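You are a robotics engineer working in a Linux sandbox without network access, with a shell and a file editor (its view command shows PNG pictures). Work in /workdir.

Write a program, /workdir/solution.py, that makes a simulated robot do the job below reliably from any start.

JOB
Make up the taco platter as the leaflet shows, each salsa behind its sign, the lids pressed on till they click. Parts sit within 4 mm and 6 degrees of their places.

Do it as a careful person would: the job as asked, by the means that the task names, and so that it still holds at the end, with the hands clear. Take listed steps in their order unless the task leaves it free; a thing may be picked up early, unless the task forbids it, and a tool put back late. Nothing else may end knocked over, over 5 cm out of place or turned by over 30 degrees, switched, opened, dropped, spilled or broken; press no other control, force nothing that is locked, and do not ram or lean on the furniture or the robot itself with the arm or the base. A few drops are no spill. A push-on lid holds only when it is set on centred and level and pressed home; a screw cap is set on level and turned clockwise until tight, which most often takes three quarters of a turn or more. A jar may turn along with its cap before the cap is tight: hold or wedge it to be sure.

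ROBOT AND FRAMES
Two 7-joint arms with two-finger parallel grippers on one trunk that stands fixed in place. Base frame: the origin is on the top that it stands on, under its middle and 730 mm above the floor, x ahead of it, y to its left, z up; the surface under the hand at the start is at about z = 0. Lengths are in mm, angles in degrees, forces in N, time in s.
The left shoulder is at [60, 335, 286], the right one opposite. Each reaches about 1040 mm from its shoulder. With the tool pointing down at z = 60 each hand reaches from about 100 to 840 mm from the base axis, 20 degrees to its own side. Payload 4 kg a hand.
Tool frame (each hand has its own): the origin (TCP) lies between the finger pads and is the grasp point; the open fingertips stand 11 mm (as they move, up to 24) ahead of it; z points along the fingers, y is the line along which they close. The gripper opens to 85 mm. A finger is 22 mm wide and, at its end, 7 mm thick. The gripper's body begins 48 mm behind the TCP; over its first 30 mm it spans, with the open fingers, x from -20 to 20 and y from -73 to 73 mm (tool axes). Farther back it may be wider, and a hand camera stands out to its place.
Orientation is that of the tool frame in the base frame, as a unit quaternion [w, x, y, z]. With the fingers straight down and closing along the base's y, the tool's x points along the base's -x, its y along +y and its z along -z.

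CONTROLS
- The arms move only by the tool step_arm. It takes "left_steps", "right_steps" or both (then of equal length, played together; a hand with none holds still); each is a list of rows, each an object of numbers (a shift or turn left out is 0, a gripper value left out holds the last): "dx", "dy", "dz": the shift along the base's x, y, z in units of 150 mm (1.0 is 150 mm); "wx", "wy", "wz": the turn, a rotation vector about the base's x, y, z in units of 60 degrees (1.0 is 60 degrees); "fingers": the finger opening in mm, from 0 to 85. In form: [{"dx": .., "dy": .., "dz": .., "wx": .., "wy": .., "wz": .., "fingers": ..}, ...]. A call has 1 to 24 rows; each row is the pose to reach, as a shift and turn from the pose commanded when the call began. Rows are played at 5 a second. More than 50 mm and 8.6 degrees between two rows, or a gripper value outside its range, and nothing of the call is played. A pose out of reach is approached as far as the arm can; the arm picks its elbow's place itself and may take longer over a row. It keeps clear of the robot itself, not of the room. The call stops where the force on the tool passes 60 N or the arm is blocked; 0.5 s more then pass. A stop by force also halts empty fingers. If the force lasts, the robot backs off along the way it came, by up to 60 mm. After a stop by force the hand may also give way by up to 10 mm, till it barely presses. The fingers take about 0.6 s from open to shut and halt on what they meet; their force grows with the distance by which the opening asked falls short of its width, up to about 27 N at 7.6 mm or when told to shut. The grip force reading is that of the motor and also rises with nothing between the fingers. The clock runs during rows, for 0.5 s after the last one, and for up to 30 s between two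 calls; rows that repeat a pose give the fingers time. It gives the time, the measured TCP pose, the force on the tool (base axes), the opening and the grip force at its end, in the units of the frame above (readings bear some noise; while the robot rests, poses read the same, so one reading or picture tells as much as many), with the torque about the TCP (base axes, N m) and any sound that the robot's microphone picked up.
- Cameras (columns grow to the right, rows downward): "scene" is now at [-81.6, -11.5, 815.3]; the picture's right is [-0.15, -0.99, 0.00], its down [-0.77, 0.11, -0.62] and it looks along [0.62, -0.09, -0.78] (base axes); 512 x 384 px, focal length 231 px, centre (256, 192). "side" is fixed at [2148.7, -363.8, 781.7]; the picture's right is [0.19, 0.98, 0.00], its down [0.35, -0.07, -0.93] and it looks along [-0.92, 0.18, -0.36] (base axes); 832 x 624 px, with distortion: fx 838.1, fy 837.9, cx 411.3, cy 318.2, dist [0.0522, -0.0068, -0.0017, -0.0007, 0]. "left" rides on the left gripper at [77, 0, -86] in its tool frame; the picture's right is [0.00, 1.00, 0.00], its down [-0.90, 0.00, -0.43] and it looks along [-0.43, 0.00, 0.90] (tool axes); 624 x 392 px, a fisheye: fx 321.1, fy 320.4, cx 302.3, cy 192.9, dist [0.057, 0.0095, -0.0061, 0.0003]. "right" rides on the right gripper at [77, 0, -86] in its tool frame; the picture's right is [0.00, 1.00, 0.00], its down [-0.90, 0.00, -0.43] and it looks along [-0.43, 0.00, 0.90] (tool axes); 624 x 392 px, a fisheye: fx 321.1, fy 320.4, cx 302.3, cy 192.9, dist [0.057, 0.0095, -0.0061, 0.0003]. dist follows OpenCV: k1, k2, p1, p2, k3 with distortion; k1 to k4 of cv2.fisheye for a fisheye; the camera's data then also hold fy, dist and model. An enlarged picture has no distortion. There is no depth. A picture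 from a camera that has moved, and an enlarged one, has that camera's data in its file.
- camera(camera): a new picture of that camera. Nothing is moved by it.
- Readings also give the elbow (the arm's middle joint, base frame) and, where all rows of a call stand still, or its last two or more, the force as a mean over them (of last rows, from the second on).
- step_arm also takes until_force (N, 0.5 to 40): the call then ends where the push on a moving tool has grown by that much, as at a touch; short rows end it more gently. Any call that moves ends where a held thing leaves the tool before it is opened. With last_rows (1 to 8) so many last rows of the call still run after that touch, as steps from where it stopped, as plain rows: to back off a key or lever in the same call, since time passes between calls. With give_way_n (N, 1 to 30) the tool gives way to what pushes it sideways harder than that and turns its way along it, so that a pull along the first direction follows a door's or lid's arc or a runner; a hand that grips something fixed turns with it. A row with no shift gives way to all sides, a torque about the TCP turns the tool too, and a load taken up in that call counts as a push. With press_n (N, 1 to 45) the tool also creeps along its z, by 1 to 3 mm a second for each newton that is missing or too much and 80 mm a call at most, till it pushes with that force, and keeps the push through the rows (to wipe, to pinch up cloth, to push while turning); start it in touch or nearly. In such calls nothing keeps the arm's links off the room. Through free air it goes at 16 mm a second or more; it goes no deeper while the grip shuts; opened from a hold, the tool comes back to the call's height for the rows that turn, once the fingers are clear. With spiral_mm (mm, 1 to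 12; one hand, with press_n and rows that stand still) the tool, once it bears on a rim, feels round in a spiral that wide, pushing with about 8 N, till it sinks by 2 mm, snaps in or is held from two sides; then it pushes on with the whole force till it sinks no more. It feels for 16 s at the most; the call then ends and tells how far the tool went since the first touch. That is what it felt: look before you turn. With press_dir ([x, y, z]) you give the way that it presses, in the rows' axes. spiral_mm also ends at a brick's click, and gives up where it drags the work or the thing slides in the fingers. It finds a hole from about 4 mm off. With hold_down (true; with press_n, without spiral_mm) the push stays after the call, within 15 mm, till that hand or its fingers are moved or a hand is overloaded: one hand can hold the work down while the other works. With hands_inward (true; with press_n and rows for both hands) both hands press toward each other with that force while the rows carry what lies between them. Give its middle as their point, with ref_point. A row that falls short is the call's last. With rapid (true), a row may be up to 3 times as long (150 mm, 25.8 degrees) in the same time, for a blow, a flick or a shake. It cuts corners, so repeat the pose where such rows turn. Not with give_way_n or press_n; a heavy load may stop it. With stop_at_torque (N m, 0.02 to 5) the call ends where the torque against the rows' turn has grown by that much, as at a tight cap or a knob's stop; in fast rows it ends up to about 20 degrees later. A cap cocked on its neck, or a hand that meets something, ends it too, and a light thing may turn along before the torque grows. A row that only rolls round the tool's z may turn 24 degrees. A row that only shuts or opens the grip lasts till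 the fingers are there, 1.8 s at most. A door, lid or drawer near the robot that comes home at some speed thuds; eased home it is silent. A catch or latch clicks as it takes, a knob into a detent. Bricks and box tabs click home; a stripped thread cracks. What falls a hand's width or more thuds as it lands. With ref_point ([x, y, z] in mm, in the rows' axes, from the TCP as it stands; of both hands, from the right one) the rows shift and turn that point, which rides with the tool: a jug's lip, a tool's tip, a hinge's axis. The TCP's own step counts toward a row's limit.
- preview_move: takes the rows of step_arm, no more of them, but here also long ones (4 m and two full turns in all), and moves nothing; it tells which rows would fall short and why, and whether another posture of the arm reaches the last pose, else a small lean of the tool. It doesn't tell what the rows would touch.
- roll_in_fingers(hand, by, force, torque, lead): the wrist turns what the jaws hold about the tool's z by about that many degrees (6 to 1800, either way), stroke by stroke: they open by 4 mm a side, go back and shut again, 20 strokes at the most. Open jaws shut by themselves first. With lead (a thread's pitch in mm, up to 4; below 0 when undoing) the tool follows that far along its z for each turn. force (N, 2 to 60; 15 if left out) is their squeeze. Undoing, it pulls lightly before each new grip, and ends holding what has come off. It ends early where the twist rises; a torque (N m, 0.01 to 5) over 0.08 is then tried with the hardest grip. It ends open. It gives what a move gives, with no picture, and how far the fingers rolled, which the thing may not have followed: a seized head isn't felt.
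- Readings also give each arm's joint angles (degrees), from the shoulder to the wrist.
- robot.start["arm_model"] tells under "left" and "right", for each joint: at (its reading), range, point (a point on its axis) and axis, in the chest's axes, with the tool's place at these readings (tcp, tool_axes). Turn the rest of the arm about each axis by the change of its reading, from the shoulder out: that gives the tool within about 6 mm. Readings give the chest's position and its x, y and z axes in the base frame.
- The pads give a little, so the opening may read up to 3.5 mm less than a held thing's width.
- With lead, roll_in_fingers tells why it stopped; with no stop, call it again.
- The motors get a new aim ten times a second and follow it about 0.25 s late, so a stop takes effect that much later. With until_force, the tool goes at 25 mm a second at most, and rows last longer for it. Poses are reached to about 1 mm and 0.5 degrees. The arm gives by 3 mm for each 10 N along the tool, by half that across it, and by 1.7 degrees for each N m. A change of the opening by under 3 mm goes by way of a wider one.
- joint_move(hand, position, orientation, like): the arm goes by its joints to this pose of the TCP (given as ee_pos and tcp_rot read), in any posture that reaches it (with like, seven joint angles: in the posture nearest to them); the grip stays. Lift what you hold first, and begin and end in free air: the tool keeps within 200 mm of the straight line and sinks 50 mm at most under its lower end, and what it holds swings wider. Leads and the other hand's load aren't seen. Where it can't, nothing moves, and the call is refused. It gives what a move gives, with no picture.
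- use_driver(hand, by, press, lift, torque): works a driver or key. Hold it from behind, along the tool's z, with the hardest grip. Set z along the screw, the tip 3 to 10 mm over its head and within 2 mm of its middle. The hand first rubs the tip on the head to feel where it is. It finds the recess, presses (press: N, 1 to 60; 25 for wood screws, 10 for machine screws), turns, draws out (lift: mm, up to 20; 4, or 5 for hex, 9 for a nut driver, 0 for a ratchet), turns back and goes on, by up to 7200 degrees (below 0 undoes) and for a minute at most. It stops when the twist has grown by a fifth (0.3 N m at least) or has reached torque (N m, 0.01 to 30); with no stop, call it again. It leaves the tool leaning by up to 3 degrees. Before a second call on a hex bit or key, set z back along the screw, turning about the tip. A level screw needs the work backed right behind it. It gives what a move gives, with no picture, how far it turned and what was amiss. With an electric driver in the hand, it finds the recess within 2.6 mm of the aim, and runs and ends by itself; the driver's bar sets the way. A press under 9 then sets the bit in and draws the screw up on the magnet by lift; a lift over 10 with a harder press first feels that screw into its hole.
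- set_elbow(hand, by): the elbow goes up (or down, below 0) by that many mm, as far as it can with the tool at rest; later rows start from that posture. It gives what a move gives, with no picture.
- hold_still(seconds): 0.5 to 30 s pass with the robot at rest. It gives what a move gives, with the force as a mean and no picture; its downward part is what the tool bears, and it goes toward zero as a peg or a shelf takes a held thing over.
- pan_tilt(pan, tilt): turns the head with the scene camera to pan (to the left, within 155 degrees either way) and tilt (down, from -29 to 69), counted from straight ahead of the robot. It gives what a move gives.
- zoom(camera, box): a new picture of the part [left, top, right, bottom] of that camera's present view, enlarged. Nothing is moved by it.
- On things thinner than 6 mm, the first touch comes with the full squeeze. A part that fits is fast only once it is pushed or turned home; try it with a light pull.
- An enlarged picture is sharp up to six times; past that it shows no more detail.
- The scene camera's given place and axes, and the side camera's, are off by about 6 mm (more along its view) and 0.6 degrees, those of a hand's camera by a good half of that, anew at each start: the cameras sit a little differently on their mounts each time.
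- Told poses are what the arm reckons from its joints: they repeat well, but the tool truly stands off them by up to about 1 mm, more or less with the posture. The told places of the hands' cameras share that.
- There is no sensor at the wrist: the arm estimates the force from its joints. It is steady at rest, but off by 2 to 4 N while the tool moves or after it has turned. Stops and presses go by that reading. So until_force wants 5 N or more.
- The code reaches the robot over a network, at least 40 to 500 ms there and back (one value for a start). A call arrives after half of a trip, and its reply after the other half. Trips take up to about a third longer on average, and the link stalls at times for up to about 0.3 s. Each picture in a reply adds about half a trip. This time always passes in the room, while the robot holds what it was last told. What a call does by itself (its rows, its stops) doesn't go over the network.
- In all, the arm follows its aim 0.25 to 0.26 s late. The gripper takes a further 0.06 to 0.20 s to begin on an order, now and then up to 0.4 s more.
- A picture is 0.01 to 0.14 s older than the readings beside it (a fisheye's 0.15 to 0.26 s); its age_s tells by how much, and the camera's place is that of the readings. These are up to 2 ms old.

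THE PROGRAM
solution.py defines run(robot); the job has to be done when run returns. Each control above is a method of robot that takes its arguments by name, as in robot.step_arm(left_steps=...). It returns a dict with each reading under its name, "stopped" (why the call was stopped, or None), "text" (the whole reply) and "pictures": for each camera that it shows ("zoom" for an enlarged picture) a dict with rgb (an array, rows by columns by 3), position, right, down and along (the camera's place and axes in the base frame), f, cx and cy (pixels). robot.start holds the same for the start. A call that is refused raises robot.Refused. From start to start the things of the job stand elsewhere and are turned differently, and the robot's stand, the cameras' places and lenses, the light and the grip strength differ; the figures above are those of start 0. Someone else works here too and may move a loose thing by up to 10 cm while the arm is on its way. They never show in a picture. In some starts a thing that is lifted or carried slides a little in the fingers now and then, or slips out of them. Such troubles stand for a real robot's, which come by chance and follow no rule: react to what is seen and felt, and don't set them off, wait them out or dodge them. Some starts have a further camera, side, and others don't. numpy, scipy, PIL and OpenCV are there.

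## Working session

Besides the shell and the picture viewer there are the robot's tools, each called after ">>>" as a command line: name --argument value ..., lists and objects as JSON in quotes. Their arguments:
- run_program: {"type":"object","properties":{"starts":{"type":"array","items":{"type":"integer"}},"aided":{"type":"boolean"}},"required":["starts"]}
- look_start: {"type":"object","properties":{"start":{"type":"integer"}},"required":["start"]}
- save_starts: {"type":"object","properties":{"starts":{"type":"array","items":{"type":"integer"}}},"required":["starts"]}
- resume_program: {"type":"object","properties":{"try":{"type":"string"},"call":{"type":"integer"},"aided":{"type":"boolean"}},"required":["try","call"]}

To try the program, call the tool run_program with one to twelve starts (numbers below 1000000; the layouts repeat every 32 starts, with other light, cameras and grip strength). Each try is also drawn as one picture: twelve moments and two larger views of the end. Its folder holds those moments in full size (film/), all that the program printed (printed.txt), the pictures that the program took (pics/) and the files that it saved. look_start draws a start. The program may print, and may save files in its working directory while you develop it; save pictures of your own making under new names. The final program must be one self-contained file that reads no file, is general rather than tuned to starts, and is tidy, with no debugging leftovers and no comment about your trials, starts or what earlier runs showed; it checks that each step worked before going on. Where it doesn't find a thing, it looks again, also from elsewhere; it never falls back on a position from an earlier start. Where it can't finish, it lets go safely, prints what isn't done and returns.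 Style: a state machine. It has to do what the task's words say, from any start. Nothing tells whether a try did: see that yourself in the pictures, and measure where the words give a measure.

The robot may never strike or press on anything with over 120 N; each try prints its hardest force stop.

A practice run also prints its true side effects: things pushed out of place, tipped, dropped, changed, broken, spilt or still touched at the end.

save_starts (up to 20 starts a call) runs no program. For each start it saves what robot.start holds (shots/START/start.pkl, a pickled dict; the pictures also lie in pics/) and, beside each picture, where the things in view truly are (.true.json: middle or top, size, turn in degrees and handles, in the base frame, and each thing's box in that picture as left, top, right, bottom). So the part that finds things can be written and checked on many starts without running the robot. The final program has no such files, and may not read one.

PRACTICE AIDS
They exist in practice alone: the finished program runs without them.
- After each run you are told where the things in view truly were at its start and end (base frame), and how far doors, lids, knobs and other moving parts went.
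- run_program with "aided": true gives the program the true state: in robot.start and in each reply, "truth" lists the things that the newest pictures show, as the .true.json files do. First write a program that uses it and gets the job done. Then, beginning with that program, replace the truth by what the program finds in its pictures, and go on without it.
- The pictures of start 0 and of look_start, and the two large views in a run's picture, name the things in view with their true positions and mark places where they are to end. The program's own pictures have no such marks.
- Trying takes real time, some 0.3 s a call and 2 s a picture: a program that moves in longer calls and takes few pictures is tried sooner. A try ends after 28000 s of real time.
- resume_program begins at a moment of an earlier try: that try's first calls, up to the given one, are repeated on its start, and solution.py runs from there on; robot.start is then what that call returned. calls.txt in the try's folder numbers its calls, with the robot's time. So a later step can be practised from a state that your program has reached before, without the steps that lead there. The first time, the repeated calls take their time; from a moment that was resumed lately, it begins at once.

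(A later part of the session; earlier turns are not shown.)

```bash
cd /workdir && cat src/c_parts.py
```

```text
# ---------------------------------------------------------------- the parts of the kit

MAT_TOP, BOARD_TOP = 12.0, 28.0
SALSAS = ("red", "green", "orange", "white")
STATIONS = (-111.0, -37.0, 37.0, 111.0)
RACK_AT, RAIL_AT = (-48.0, -42.0), (52.0, 0.0)
RACK_PINS, RAIL_PINS, PIN_HEIGHT = 113.0, 150.0, 16.0
VALLEYS = (-66.5, 0.0, 66.5)
RINGS = ((-80.0, 128.0), (-18.0, 128.0))
SLOT_X, SLOT_HEIGHT = 99.0, 11.0
LID_SEAT = 33.0

BRIGHT, DARK = np.full(3, 1 / 3), np.full(3, -1 / 3)
TINTS = {"red": (1, -0.6, -0.4), "green": (0, 1, -1), "orange": (0.8, 0, -0.8), "white": BRIGHT}


def box_corners(x, y, z):
    return np.array([[a, b, c] for a in x for b in y for c in z], float)


def drum_corners(profile, centre=(0, 0, 0)):
    return np.vstack([spokes(16) * radius * 1.01 + height * Z + centre for radius, height in profile])


def disc_points(radius, height):
    return np.vstack([spokes(12) * radius, spokes(6) * radius / 2]) + height * Z


def board_outline():
    """The origin is the middle of the board's top; x runs toward the sign slots."""
    shape = Outline()
    steel, wood = (-0.5, 0, 1), (1, 0, -1)
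    for x, y in RINGS:
        shape.circle((x, y, 7), 25.0, 36, tint=steel)
        shape.circle((x, y, 7), 20.2, 36, inward=(1, 0), tint=steel)
    for (x, y), half in ((RACK_AT, RACK_PINS), (RAIL_AT, RAIL_PINS)):
        for side in (-1, 1):
            shape.circle((x, y + side * half, PIN_HEIGHT), 2.46, 20, tint=Z)
    for side in (-1, 1):
        shape.line((side * 109.6, -165, -2.2), (side * 109.6, 165, -2.2), 30, 0.2 * Z - side * X, inward=-side * X, tint=wood)
        shape.line((-105, side * 169.6, -2.2), (105, side * 169.6, -2.2), 24, 0.2 * Z - side * Y, inward=-side * Y, tint=wood)
        for y in STATIONS:
            x = SLOT_X + side * 2.27
            shape.line((x, y - 25, SLOT_HEIGHT), (x, y + 25, SLOT_HEIGHT), 12, inward=side * X, tint=X)
            x = SLOT_X + side * 6.13
            shape.line((x, y - 25, SLOT_HEIGHT), (x, y + 25, SLOT_HEIGHT), 8, side * X, inward=-side * X, tint=X)
            end = y + side * 26.3
            shape.line((SLOT_X - 1.8, end, SLOT_HEIGHT), (SLOT_X + 1.8, end, SLOT_HEIGHT), 4, inward=side * Y, tint=X)
    for y in STATIONS:
        shape.solid(box_corners((SLOT_X - 6, SLOT_X + 6), (y - 30, y + 30), (0, SLOT_HEIGHT - 0.5)))
    return shape


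def leaflet_outline():
    """The origin is the middle of the card's lower edge; x is the way that it faces, z runs up it."""
    shape = Outline()
    for side in (-1, 1):
        shape.line((0, side * 210, 5), (0, side * 210, 290), 24, X, inward=-side * Y, tint=BRIGHT)
    shape.line((0, -205, 0), (0, 205, 0), 36, X, inward=Z, tint=BRIGHT)
    (y0, y1), (z0, z1) = PLAN_VIEW
    for y, side in ((y0, 1), (y1, -1)):
        shape.line((0, y, z0), (0, y, z1), 12, X, inward=side * Y, tint=DARK)
    for z, side in ((z0, 1), (z1, -1)):
        shape.line((0, y0, z), (0, y1, z), 16, X, inward=side * Z, tint=DARK)
    return shape


# The leaflet's drawing "from above": its extent in y and z, and the middles of its four cups.
PLAN_VIEW = ((47.0, 153.5), (11.5, 80.0))
DRAWN_CUPS = [(0.0, 100.2 + 0.313 * y, 29.5) for y in STATIONS]
LEAFLET_LEAN = 30.0


class Kind:
    """What all things of one kind share. The origin is the middle of the underside.

    They are gripped along their y, `width` across, with the pads about one of `grip_at` and the
    fingertips down to `floor`; `squeeze` is how much less than that width the fingers are asked for.
    The tool may lean about y by up to `most_lean`, and about x by one of `rolls`. From the other hand
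    they are taken at one of `catch_at`, where that differs. A turn by `period` about their own axis
    leaves them looking the same. `sway` is how far they stray in a seat: three shifts and three turns
    along their own axes; `rocks` are the turns about y at which they rest there, and `gropes` the
    shifts along x by which they are felt into it. On the bench they lie at one of `rests`, turned
    about their axis `tips_about`; after a fall they may also be propped at one of `upsets`.
    """
    name, colour, round, soft, period = "", None, False, True, 180.0
    width, grip_at, catch_at, floor, squeeze = 0.0, (), (), 0.0, 10.0
    most_lean, rolls = 30.0, (0.0,)
    least_support, sway, rocks, gropes = 0.45, (3, 3, 0.5, 0.3, 0.3, 3), (0.0,), (0.0,)
    tips_about, rests, upsets = X, (0,), ()

    def __init__(self):
        self.outline = Outline()
        self.hulls = self.build(self.outline)
        self.planes = [hull_planes(hull) for hull in self.hulls]
        self.corners = np.vstack(self.hulls)
        self.middle = (self.corners.min(0) + self.corners.max(0)) / 2
        self.radius = float(np.linalg.norm(self.corners - self.middle, axis=1).max())
        self.height = float(self.corners[:, 2].max())
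        self.title = f"{self.colour} {self.name}" if self.colour else self.name

    def build(self, shape):
        """Fills in the outline and returns the corners of the convex pieces."""
        raise NotImplementedError

    def gripped(self, opening):
        """The outline between fingers at an opening."""
        return self.outline.squashed(min(1.0, opening / self.width) if self.soft else 1.0)

    def tilts(self, upset=False):
        """The ways in which it may rest, apart from turns about the vertical."""
        return [turn(self.tips_about, degrees) for degrees in self.rests + self.upsets * upset]

    def righted(self, pose, shot):
        """The pose with what the outline leaves open taken from a picture."""
        return pose

    def spins(self):
        return np.arange(0, 360, 15 if self.round else self.period)

    def turned_like(self, pose, other):
        """Of the poses that look the same, the one nearest to another."""
        relative = inverse(pose) @ other
        angle = azimuth((turn_between(relative[:3, 2], Z) @ relative[:3, :3])[:, 0])
        return pose @ spin(angle if self.round else self.period * np.round(angle / self.period))

    def attitudes(self, tilt, step=None):
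        """Its poses all round the vertical when it rests at the origin with a tilt."""
        upright = abs(tilt[2, 2]) > 0.999
        step = step or (15.0 if self.round else min(6.0, np.degrees(6.0 / self.radius)))
        found = []
        for yaw in [0.0] if upright and self.round else np.arange(0, 180 if upright else 360, step):
            rotation = turn(Z, yaw) @ tilt
            middle = rotation @ self.middle
            found.append(frame((-middle[0], -middle[1], -(self.corners @ rotation[2]).min()), rotation))
        return found


class Rack(Kind):
    name, width, grip_at, floor = "rack", 34.0, ((0, -33.2, 18), (0, 33.2, 18)), 8.0
    soft, most_lean, least_support = False, 18.0, 0.3
    tips_about, upsets = Y, (15, 30)

    def build(self, shape):
        hulls = [box_corners((-40, 40), (-123, 123), (0, 3))]
        for side in (-1, 1):
            shape.line((side * 39.8, -123, 2.8), (side * 39.8, 123, 2.8), 40, Z, side * X)
            shape.line((-40, side * 123, 2.8), (40, side * 123, 2.8), 14, Z, side * Y)
            shape.circle((0, side * RACK_PINS, 2.8), 5.0, 20, inward=(1, 0), tint=BRIGHT)
            for tops, feet in (((21.7, 44.6), (14.5, 52.0)), ((88.4, 102.1), (80.8, 102.6))):
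                section = [(side * y, z) for ys, z in ((tops, 30.6), (feet, 2.8)) for y in ys]
                hulls.append(np.array([(x, y, z) for x in (-39.2, 39.2) for y, z in section]))
                shape.solid(hulls[-1])
                for top, foot, way in zip(tops, feet, (-side, side)):
                    flank = unit((0, way * 28, abs(top - foot)))
                    shape.line((-39, side * top, 30.6), (39, side * top, 30.6), 10, Z, flank)
                    shape.line((-39, side * foot, 2.8), (39, side * foot, 2.8), 10, flank)
                    for end in (-1, 1):
                        shape.line((end * 39.2, side * top, 30.6), (end * 39.2, side * foot, 2.8), 3, end * X, flank)
                for end in (-1, 1):
                    shape.line((end * 39.2, side * tops[0], 30.6), (end * 39.2, side * tops[1], 30.6), 4, Z, end * X)
                shape.patch([(x, side * np.mean(tops), 31) for x in (-25, 0, 25)], Z, "pale")
        return hulls


class Rail(Kind):
    name, width, grip_at, floor = "rail", 26.0, ((0, 0, 10),), 3.0
    soft, most_lean = False, 22.0
    tips_about, upsets = Y, (15, 30)

    def build(self, shape):
        slate = (-1.3, 0, 0.6)
        for side in (-1, 1):
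            shape.line((side * 29.9, -162, 14.2), (side * 29.9, 162, 14.2), 44, Z, inward=-side * X, tint=slate)
            shape.line((-30, side * 162, 14.2), (30, side * 162, 14.2), 12, Z, inward=-side * Y, tint=slate)
            shape.line((side * 29.9, -162, 0), (side * 29.9, 162, 0), 44, side * X, inward=Z, tint=slate)
            shape.circle((0, side * RAIL_PINS, 14.2), 4.65, 16, inward=(1, 0), tint=BRIGHT)
            shape.patch([(x, side * y, 14) for x in (-20, 20) for y in (0, 74, 140)], Z, "black")
        for y in STATIONS:
            shape.circle((0, y, 14.2), 24.6, 32)
        return [box_corners((-30, 30), (-162, 162), (0, 14))]


class Taco(Kind):
    name, width, grip_at, floor, squeeze = "taco", 44.0, ((0, 0, 47),), 33.0, 6.0
    catch_at, most_lean, rolls = ((-18, 0, 45), (18, 0, 45)), 20.0, (0.0, -5.0, 5.0, -9.0, 9.0)
    least_support, sway = 0.37, (3, 2, 0.7, 3, 1, 3)
    rests, upsets = (0, 78), (20, 40, 57)

    def build(self, shape):
        angles = np.radians(np.linspace(10, 170, 36))
        x, z = 59.6 * np.cos(angles), 4.1 + 47.1 * np.sin(angles) ** 1.21
        half, rim = 11.4 + 0.21 * z, unit(np.column_stack([x / 60, 0 * x, z / 45 + 0.3]))
        hull = [box_corners((-61.5, 61.5), (-11.4, 11.4), (0,))]
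        for side in (-1, 1):
            wall = unit((0, side, -0.21))
            outer, inner = (np.column_stack([x, side * (half - inset), z]) for inset in (0, 2.1))
            shape.add(outer, np.gradient(outer, axis=0), rim, wall, inward=-side * Y - 0.5 * rim, tint=(0.5, 0.5, 0))
            shape.add(inner, np.gradient(inner, axis=0), rim, inward=side * Y, tint=(0.5, 0.5, 0))
            shape.line((side * 61.8, -9, 2.3), (side * 61.8, 9, 2.3), 6, unit((side, 0, 0.6)), inward=-side * X, tint=(0.5, 0.5, 0))
            shape.line((-58, side * 11.6, 1), (58, side * 11.6, 1), 20, unit((0, side, -0.5)), inward=Z, tint=(1, 0, -1))
            shape.patch(outer[6:-6:3] - side * Y, Z, "shell")
            shape.patch([(a, side * (11.4 + 0.21 * c), c) for a in (-30, -15, 0, 15, 30) for c in (15, 24, 33)], wall, "shell")
            hull.append(outer[::5])
        shape.solid([(0.85 * a, side * (8 + 0.18 * c), 0.85 * c) for a, c in zip(x[::5], z[::5]) for side in (-1, 1)])
        shape.patch([(a, b, 38) for a in (-30, -15, 0, 15, 30) for b in (-5, 5)], Z, "filling")
        return [np.vstack(hull + [[(0, -22, 51), (0, 22, 51)]])]


class Lime(Kind):
    name, round, width, grip_at, floor = "lime", True, 46.0, ((0, 0, 21),), 10.0
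    most_lean, sway = 45.0, (2, 2, 0.7, 5, 5, 3)
    rests, upsets = (0, 38), (62, 180)

    def build(self, shape):
        shape.circle((0, 0, 24.2), 21.5, 40, tint=(0.5, 0, 0.5))
        shape.circle((0, 0, 24.2), 18.8, 40, inward=(1, 0), tint=Z)
        shape.circle((0, 0, 24.0), 22.95, 40, Z, tint=(0, 1, -1))
        shape.add(22.2 * spokes(40) + 24 * Z, np.cross(Z, spokes(40)), spokes(40), -Z, -spokes(40), (0, 1, -1), BOTH)
        shape.bowl(22.0 * Z, 22.0, tint=(0, 1, -1))
        shape.patch(disc_points(14, 24), Z, "lime")
        shape.patch(disc_points(14, 4), -Z, "green")
        return [drum_corners([(6, 0), (17, 7), (22, 16), (23, 24)])]


class Cup(Kind):
    name, round, width, grip_at, floor = "cup", True, 54.0, ((0, 0, 39),), 23.0
    most_lean, least_support = 48.0, 0.4
    rests, upsets = (0, 83), (22, 42, 62, 180)

    def __init__(self, colour):
        self.colour = colour
        super().__init__()

    def build(self, shape):
        tint = TINTS[self.colour]
        out = spokes(64)
        shape.circle((0, 0, 32.5), 25.7, 64, Z, (-1, 0.4), (-1, -0.5), tint=tint, rule=BOTH)
        shape.add(25.7 * out + 32.5 * Z, np.cross(Z, out), out - 0.4 * Z, 1.4 * Z - out, rule=BOTH)
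        shape.circle((0, 0, 32.5), 25.7, 64, 0 * Z, (1, -1.4), (-1, -0.5), tint=tint)
        shape.circle((0, 0, 42.1), 26.5, 32, Z, (1, 0), faint=90)
        shape.circle((0, 0, 0), 21.8, 28, 0 * Z, (1, -0.1), (-1, 1), tint=tint, faint=50)
        shape.lathe([(21.8 + z / 8, z) for z in range(0, 33, 4)], tint=tint, faint=50)
        shape.patch(disc_points(19, 32.5), 0.3 * Z, self.colour)
        for out in spokes(12):
            shape.patch([23 * out + 10 * Z, 24 * out + 22 * Z], out - 0.8 * Z, self.colour)
        return [drum_corners([(22, 0), (27, 42)])]


class Lid(Kind):
    name, round, width, grip_at, floor = "lid", True, 58.0, ((0, 0, 10),), 1.5
    most_lean, least_support = 36.0, 0.55
    upsets = (22, 42)

    def build(self, shape):
        shape.circle((0, 0, 11.8), 24.9, 48, inward=(1, 0), tint=BRIGHT)
        shape.circle((0, 0, 11.4), 29.0, 48, tint=BRIGHT)
        shape.circle((0, 0, 0.2), 29.0, 48, -Z, tint=BRIGHT)
        shape.patch(spokes(20) * 26.7 + 11.8 * Z, Z, "white")
        return [drum_corners([(29, 0), (29, 12)])]


class Sign(Kind):
    name, width, grip_at, floor = "sign", 50.0, ((0, 0, 35),), 21.0
    most_lean, sway = 42.0, (0.4, 1.5, 0.3, 0.3, 5, 0.8)
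    rocks, gropes = (0.0, -8.0, 8.0), (0.0, 1.3, -1.3, 2.6, -2.6)
    tips_about, rests, upsets = Y, (0, 90), (25, 50, 72)

    def __init__(self, colour):
        self.colour = colour
        super().__init__()

    def build(self, shape):
        """The foot counts only when seen face on, as when lying flat; a holder or a slot hides it."""
        tint = TINTS[self.colour]
        shaded_tint, shaded_colour = (0.0, "pale") if self.colour == "white" else (tint, self.colour)
        for side in (-1, 1):
            x, face, flat = side * 1.5, side * X, unit(side * X - 1.2 * Z)
            shape.line((x, -25, 44), (x, 25, 44), 20, Z, face, inward=-face - 0.5 * Z, tint=tint)
            shape.line((x, -25, 0), (x, 25, 0), 20, flat, inward=Z, tint=tint, faint=55)
            for end in (-1, 1):
                shape.line((x, end * 25, 16), (x, end * 25, 44), 10, face, end * Y, inward=-end * Y, tint=shaded_tint)
                shape.line((x, end * 25, 0), (x, end * 25, 16), 6, flat, inward=-end * Y, tint=tint, faint=55)
            shape.patch([(x, y, z) for y in (-18, 0, 18) for z in (5, 22)], flat, self.colour)
            shape.line((-1.5, side * 25, 44), (1.5, side * 25, 44), 4, inward=-side * Y, tint=shaded_tint)
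        for z, colour in ((39, shaded_colour), (43.7, self.colour)):
            shape.patch([(0, y, z) for y in range(-22, 23, 6)], 0 * Z, colour)
        return [box_corners((-1.5, 1.5), (-25, 25), (0, 44))]

    def righted(self, pose, shot):
        """Both faces bear the word in their upper half, which tells a flat sign's top from its foot."""
        if abs(pose[2, 2]) > 0.8:
            return pose
        band = np.array([(0, y, z) for y in np.arange(-19, 19, 0.7) for z in (26, 28, 30, 32)])
        options = [pose, pose @ frame((0, 0, 44), turn(X, 180))]
        return max(options, key=lambda option: shot.sample(shot.project(carry(option, band))).std(axis=0).sum())

    def gripped(self, opening):
        """The silhouette with the foot; the pads cover a sliver of the upper sides."""
        shape, tint = Outline(), 0.0 if self.colour == "white" else TINTS[self.colour]
        for side in (-1, 1):
            x, face = side * 1.5, side * X
            shape.line((x, -23, 44), (x, 23, 44), 16, Z, face - 0.03 * Z, inward=-face - 0.5 * Z, tint=tint, rule=ONE)
            shape.line((x, -24, 0), (x, 24, 0), 16, face + 0.05 * Z, inward=Z - 0.5 * face, tint=tint)
            shape.line((-1.5, side * 24.6, 44), (1.5, side * 24.6, 44), 3, inward=-side * Y, tint=TINTS[self.colour])
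            for end in (-1, 1):
                for half, low, high in ((25, 0, 18), (24.6, 26, 44)):
                    shape.line((x, end * half, low), (x, end * half, high), 8, face, inward=-end * Y, tint=TINTS[self.colour])
        return shape


class Fallen(Kind):
    """A thing that has tipped over, as it is gripped from above to be handed over. `own` is its proper frame in this one."""
    period = 360.0

    def __init__(self, proper, own, **grip):
        self.proper, self.own = proper, own
        for name in ("name", "colour", "soft", "squeeze", "least_support", "tips_about"):
            setattr(self, name, getattr(proper, name))
        vars(self).update(grip)
        super().__init__()

    def build(self, shape):
        hulls = self.proper.build(shape)
        shape.move(self.own)
        return [carry(self.own, hull) for hull in hulls]

    def righted(self, pose, shot):
        return self.like(self.proper.righted(pose @ self.own, shot))

    def like(self, pose):
        """The pose of this kind that matches a pose of the proper kind."""
        return max((pose @ spin(degrees) @ inverse(self.own) for degrees in self.proper.spins()), key=lambda option: option[2, 2])


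BOARD, LEAFLET = board_outline(), leaflet_outline()
RACK, RAIL, TACO, LIME, LID = Rack(), Rail(), Taco(), Lime(), Lid()
CUPS = {colour: Cup(colour) for colour in SALSAS}
SIGNS = {colour: Sign(colour) for colour in SALSAS}
FALLEN = [
    Fallen(TACO, frame((0, 25.5, 22), turn(X, 90)), rests=(-12,),
           width=51.0, grip_at=((-18, 0, 36), (18, 0, 36)), floor=19.0, most_lean=20.0),
    Fallen(TACO, frame((0, 22.9, 8.7), turn(X, 50)),
           width=60.0, grip_at=((-18, 0, 20), (18, 0, 20)), floor=10.0, most_lean=20.0),
    Fallen(LIME, frame(24 * Z, turn(X, 180)), round=True, width=46.0, grip_at=((0, 0, 7),), floor=1.5, most_lean=45.0),
    Fallen(LID, frame(12 * Z, turn(X, 180)), round=True, width=58.0, grip_at=((0, 0, 10),), floor=1.5, most_lean=36.0),
    *(Fallen(cup, frame((-21, 0, 27), turn(Y, 90)), tips_about=Y, rests=(-7,),
             width=48.0, grip_at=((-15, 0, 30),), floor=15.0, most_lean=20.0) for cup in CUPS.values()),
    *(Fallen(cup, frame(42 * Z, turn(X, 180)), round=True,
             width=49.0, grip_at=((0, 0, 28),), floor=19.0, most_lean=45.0) for cup in CUPS.values()),
    *(Fallen(sign, frame((-22, 0, 1.5), turn(Y, 90)),
             width=50.0, grip_at=((-18, 0, 3),), floor=0.3, most_lean=0.0) for sign in SIGNS.values())]
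```

```bash
cd /workdir && cat src/d_arm.py
```

```text
# ---------------------------------------------------------------- arms and hand cameras

UPPER_ARM, FOREARM, WRIST_TO_TCP = 420.8, 314.4, 309.5
DOWN = np.diag([1.0, -1.0, -1.0])
ROW_UNITS = np.array([150.0] * 3 + [60.0] * 3)


class Setback(Exception):
    """A step did not go as planned; the robot is safe and may try again."""


def tip_depth(opening):
    """How far the fingertips stand ahead of the TCP at an opening."""
    return 11.0 + np.sqrt(57.5 ** 2 - (opening / 2 - 5.5) ** 2) - 44.0


def aimed(yaw, lean=0.0):
    """The tool pointing down with its camera toward `yaw`, its fingers leaning that way by `lean`."""
    return turn(Z, yaw) @ turn(Y, -lean) @ DOWN


def lean_and_yaw(rotation):
    """Splits a tool's rotation into a lean (a rotation vector in the yawed frame) and a yaw."""
    lean = turn_between(-Z, rotation[:, 2])
    yaw = azimuth(lean.T @ rotation[:, 0])
    return rotation_vector(lean) @ turn(Z, yaw), yaw


def gripper_hulls(opening, margin):
    """The corners of the gripper's convex pieces in the tool frame; sections list (y, z, half of x)."""
    tip, y = tip_depth(opening), opening / 2
    pad = [(y, tip, 11), (y + 7.5, tip, 11), (y + 14, tip - 20, 11), (y + 15, tip - 38, 14), (y, tip - 38, 11)]
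    inner = [(y + 2, tip - 38, 19), (y + 16, tip - 36, 19), (20, -68, 19), (6, -68, 19)]
    outer = [(y + 12, tip - 38, 14), (y + 30, tip - 47, 14), (71, -66, 14), (40, -70, 14)]
    palm = [(0, -50, 20), (30, -58, 20), (45, -75, 30), (0, -66, 36), (0, -75, 36)]
    hulls = [np.array([(end * half, side * a, b) for a, b, half in section for end in (-1, 1)])
             for side in (-1, 1) for section in (pad, inner, outer, palm)]
    return [hull + margin * np.sign(hull - hull.mean(0)) for hull in hulls]


def gripper_balls(opening):
    """Balls (x, y, z, radius) in the tool frame that stand for the fingers, hand, camera and wrist."""
    tip = tip_depth(opening)
    section = [(1, 1, 1), (6.5, 1, 1), (4, 9, 4), (5, 16, 4), (9, 24, 5), (9, 33, 6), (22, 50, 8)]
    balls = [(x * (11 - radius + 4 * (back > 30)), side * (opening / 2 + y), tip - back, radius)
             for y, back, radius in section for x in (-1, 0, 1) for side in (-1, 1)]
    balls += [(0, y, z, 20) for y in (-53, -20, 20, 53) for z in (-68, -90)]
    balls += [(0, 0, z, 46) for z in (-112, -150, -190, -230, -270, -310)]
    balls += [(x, y, -104, 20) for x in (50, 82) for y in (-28, 0, 28)]
    return np.array(balls, float)


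class Rig:
    """The robot with its latest readings, and the sounds heard since they were last cleared."""

    def __init__(self, robot):
        self.robot = robot
        self.readings, self.sounds = dict(robot.start), ""
        self.hands = {side: Hand(self, side) for side in ("left", "right")}

    def call(self, control, **arguments):
        try:
            reply = getattr(self.robot, control)(**arguments)
        except self.robot.Refused as refusal:
            raise Setback(f"{control} was refused: {refusal}") from refusal
        self.readings.update(reply)
        self.sounds += str(reply.get("heard") or "")
        return reply


class Hand:
    """One arm with its gripper and its camera. `offset` makes its readings agree with the other arm's."""

    def __init__(self, rig, side):
        self.rig, self.side = rig, side
        self.outward = 1.0 if side == "left" else -1.0
        start = rig.robot.start
        self.shoulder = np.array(start["chest position"]) + start["arm_model"][side]["point"][1]
        self.offset = np.zeros(3)
        self.lens = Shot(start["pictures"][side])
        self.camera_in_tool = inverse(self.tool) @ self.lens.told
        self.mount = np.eye(4)
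        self.gains = np.ones(3)
        self.aim = self.tool

    def reading(self, name):
        return self.rig.readings[f"{self.side}_{name}"]

    @property
    def tool(self):
        w, x, y, z = self.reading("tcp_rot")
        return frame(self.reading("ee_pos") + self.offset, Rotation.from_quat([x, y, z, w]).as_matrix())

    @property
    def opening(self):
        return float(self.reading("width"))

    @property
    def force(self):
        return np.array(self.reading("wrist_force"), float)

    # -- posture

    def joints_at(self, tool):
        """The elbow and the wrist for a tool pose, with the elbow as high as it goes."""
        wrist = tool[:3, 3] - WRIST_TO_TCP * tool[:3, 2]
        line = wrist - self.shoulder
        span = np.clip(np.linalg.norm(line), 120.0, UPPER_ARM + FOREARM - 0.1)
        along = (UPPER_ARM ** 2 - FOREARM ** 2 + span ** 2) / (2 * span)
        up = unit(Z - unit(line) * unit(line)[2])
        return self.shoulder + unit(line) * along + up * np.sqrt(max(UPPER_ARM ** 2 - along ** 2, 0)), wrist

    def bearing(self, tool):
        return azimuth(tool[:3, 3] - WRIST_TO_TCP * tool[:3, 2] - self.shoulder)

    def twist(self, tool):
        """The tool's yaw from the way that the arm points; the last joint ends near 180 either way."""
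        return wrapped(lean_and_yaw(tool[:3, :3])[1] - self.bearing(tool))

    def strain(self, tool):
        """Zero for an easy posture, above 1 for one that the arm cannot be trusted to take."""
        elbow, wrist = self.joints_at(tool)
        span = np.linalg.norm(wrist - self.shoulder)
        bend = angle_between(wrist - elbow, tool[:3, 2])
        across = max(-self.outward * (0.4 * tool[1, 3] + 0.6 * wrist[1]), -self.outward * tool[1, 3] - 50)
        stretch = np.interp(span, (0, 257, 279, 335, 672, 710, 728, 1148), (7, 1, 0.9, 0, 0, 0.9, 1, 11))
        return max(stretch, (bend - 98) / 14, (abs(self.twist(tool)) - 125) / 43, (across - 140) / 70)

    def arm_balls(self, tool):
        """Balls that stand for the links, and for the housings that bulge along the axes of the elbow and the wrist."""
        elbow, wrist = self.joints_at(tool)
        links = [np.linspace(self.shoulder, elbow, 5)[2:], np.linspace(elbow, wrist, 7)[1:]]
        housings = [joint + side * unit(np.cross(wrist - elbow, limb))
                    for joint, limb in ((elbow, elbow - self.shoulder), (wrist, tool[:3, 2])) for side in (-23, 23)]
        return np.column_stack([np.vstack(links + housings), np.full(13, 58.0)])

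    def slope(self, tool):
        """How far the upper arm leans forward; near zero, the shoulder's two upright joints wind against each other."""
        upper = self.joints_at(tool)[0] - self.shoulder
        return float(np.degrees(np.arctan2(upper @ heading(self.bearing(tool)), upper[2])))

    @property
    def wound(self):
        joints = self.reading("joint angles")
        return abs(joints[2]) > 62 or abs(joints[4]) > 100

    def lift_elbow(self):
        if np.linalg.norm(self.joints_at(self.tool)[0] - self.reading("elbow")) > 65:
            self.rig.call("set_elbow", hand=self.side, by=150)
            self.aim = self.tool

    def raised(self, bearing, reach):
        """The tool as it is turned now, high over the bench with the wrist at a bearing and a reach from the shoulder."""
        rotation = turn(Z, bearing - self.bearing(self.tool)) @ self.tool[:3, :3]
        position = self.shoulder + reach * heading(bearing) + WRIST_TO_TCP * rotation[:, 2]
        return frame((*position[:2], 370.0), rotation)

    def unwind(self, goal):
        """Goes by the joints to a pose, into the plain posture there."""
        like = [-self.outward * self.bearing(goal), self.slope(goal), 0, 95, 0, 70, -self.outward * self.twist(goal)]
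        x, y, z, w = Rotation.from_matrix(goal[:3, :3]).as_quat()
        self.rig.call("joint_move", hand=self.side, position=[float(v) for v in goal[:3, 3]],
                      orientation=[float(v) for v in (w, x, y, z)], like=[float(v) for v in like])
        self.aim = self.tool

    # -- moving

    def between(self, start, goal, pace=40.0, swing=7.5, twist=None):
        """Poses from after `start` to `goal`; the yaw goes the way round that the last joint allows."""
        (lean_a, yaw_a), (lean_b, yaw_b) = lean_and_yaw(start[:3, :3]), lean_and_yaw(goal[:3, :3])
        twist = self.twist(start) if twist is None else twist
        yaw = self.twist(goal) - twist + wrapped(self.bearing(goal) - self.bearing(start))
        if abs(wrapped(yaw_b - yaw_a)) < 6:
            yaw = wrapped(yaw_b - yaw_a)
        shift = goal[:3, 3] - start[:3, 3]
        count = int(max(np.linalg.norm(shift) / pace, (abs(yaw) + np.linalg.norm(lean_b - lean_a)) / swing)) + 1
        return [frame(start[:3, 3] + t * shift, turn(Z, yaw_a + t * yaw) @ turn(lean_a + t * (lean_b - lean_a), 1.0) @ DOWN)
                for t in np.arange(1, count + 1) / count]

    def through(self, waypoints, pace=40.0):
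        """Poses from where the tool is, through the waypoints."""
        poses = [self.tool]
        joint = -self.outward * self.reading("joint angles")[6]
        twist = joint + wrapped(self.twist(self.tool) - joint)
        for goal in waypoints:
            start = poses[-1]
            poses += [start] * (len(poses) > 1) + self.between(start, goal, pace, twist=twist)
            same_yaw = abs(wrapped(self.twist(goal) - twist)) < 6
            twist = twist + wrapped(self.twist(goal) - twist) if same_yaw else self.twist(goal)
        return poses[1:]

    def play(self, poses, fingers=None, rest=1, **options):
        """Plays poses as rows; returns the last reply, which tells of any stop.

        Rows count from the commanded pose, which `aim` follows. The arm settles up to 1 mm off
        that pose by chance, so the measured pose only draws `aim` a little toward itself.
        """
        poses = list(poses) + [poses[-1]] * rest
        while poses:
            batch, poses = poses[:22], poses[22:]
            rows = [dict(zip(("dx", "dy", "dz", "wx", "wy", "wz"), map(float, step_between(self.aim, pose) / ROW_UNITS)))
                    for pose in batch]
            if fingers is not None:
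                rows = [dict(row, fingers=float(np.clip(fingers, 0, 85))) for row in rows]
            reply = self.rig.call("step_arm", **{f"{self.side}_steps": rows}, **options)
            miss = step_between(batch[-1], self.tool)
            if reply["stopped"] or np.abs(miss).max() > 6:
                self.aim = batch[-1] if options and not reply["stopped"] else self.tool
                break
            self.aim = stepped(batch[-1], 0.3 * miss)
        return reply

    def run(self, poses, fingers=None):
        stopped = self.play(poses, fingers)["stopped"]
        if stopped:
            raise Setback(f"the {self.side} arm was stopped ({stopped})")
        self.confirm(poses[-1])

    def move(self, *waypoints, fingers=None, pace=40.0):
        self.run(self.through(waypoints, pace), fingers)

    def confirm(self, goal):
        if np.abs(step_between(goal, self.tool)).max() > 6:
            raise Setback(f"the {self.side} arm fell short")

    def trim(self, goal, within=0.5):
        """Repeats a move until the tool has settled close to the pose."""
        for _ in range(3):
            miss = step_between(goal, self.tool)
            if np.abs(miss[:2]).max() < within and abs(miss[2]) < 1.5 * within and np.abs(miss[3:]).max() < 0.6 * within:
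                break
            self.move(goal)

    def feel(self, force, *legs):
        """Goes gently by (pose, pace) legs until something is met, and ends barely pressing on it."""
        poses = [self.tool]
        for goal, pace in legs:
            poses += self.between(poses[-1], goal, pace)
        stopped = self.play(poses[1:], until_force=force)["stopped"]
        if not stopped and np.linalg.norm(step_between(poses[-1], self.tool)[:3]) > 3:
            self.play([self.tool])

    def set_fingers(self, opening):
        return self.play([self.aim], opening, rest=0)

    # -- seeing

    def viewpoint(self, target, distance, yaw, lean=0.0, above=9.0):
        """The tool pose from which the camera sees a point `above` degrees over the picture's middle."""
        rotation = aimed(yaw, lean)
        sight = self.camera_in_tool[:3, :3] @ turn(X, above) @ Z
        return frame(target - rotation @ (self.camera_in_tool[:3, 3] + distance * sight), rotation)

    def look(self, points=None):
        """A picture: enlarged to hold the points, or the camera's whole view."""
        if points is None:
            picture = self.rig.call("camera", camera=self.side)["pictures"][self.side]
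        else:
            pixels = self.lens.pixels(carry(inverse(self.tool @ self.camera_in_tool @ self.mount), points))
            low = np.clip(pixels.min(0) - 3, 0, self.lens.size - 40)
            high = np.clip(pixels.max(0) + 3, low + 40, self.lens.size)
            picture = self.rig.call("zoom", camera=self.side, box=[int(v) for v in np.r_[low, high]])["pictures"]["zoom"]
        shot = Shot(picture, self.mount, self.gains)
        shot.tool = frame(self.tool[:3, 3], shot.told[:3, :3] @ self.camera_in_tool[:3, :3].T)
        shot.told = shot.tool @ self.camera_in_tool
        shot.blinds = [hull_planes(carry(shot.tool, hull)) for hull in gripper_hulls(self.opening + 3.4, 1.2)]
        return shot
```

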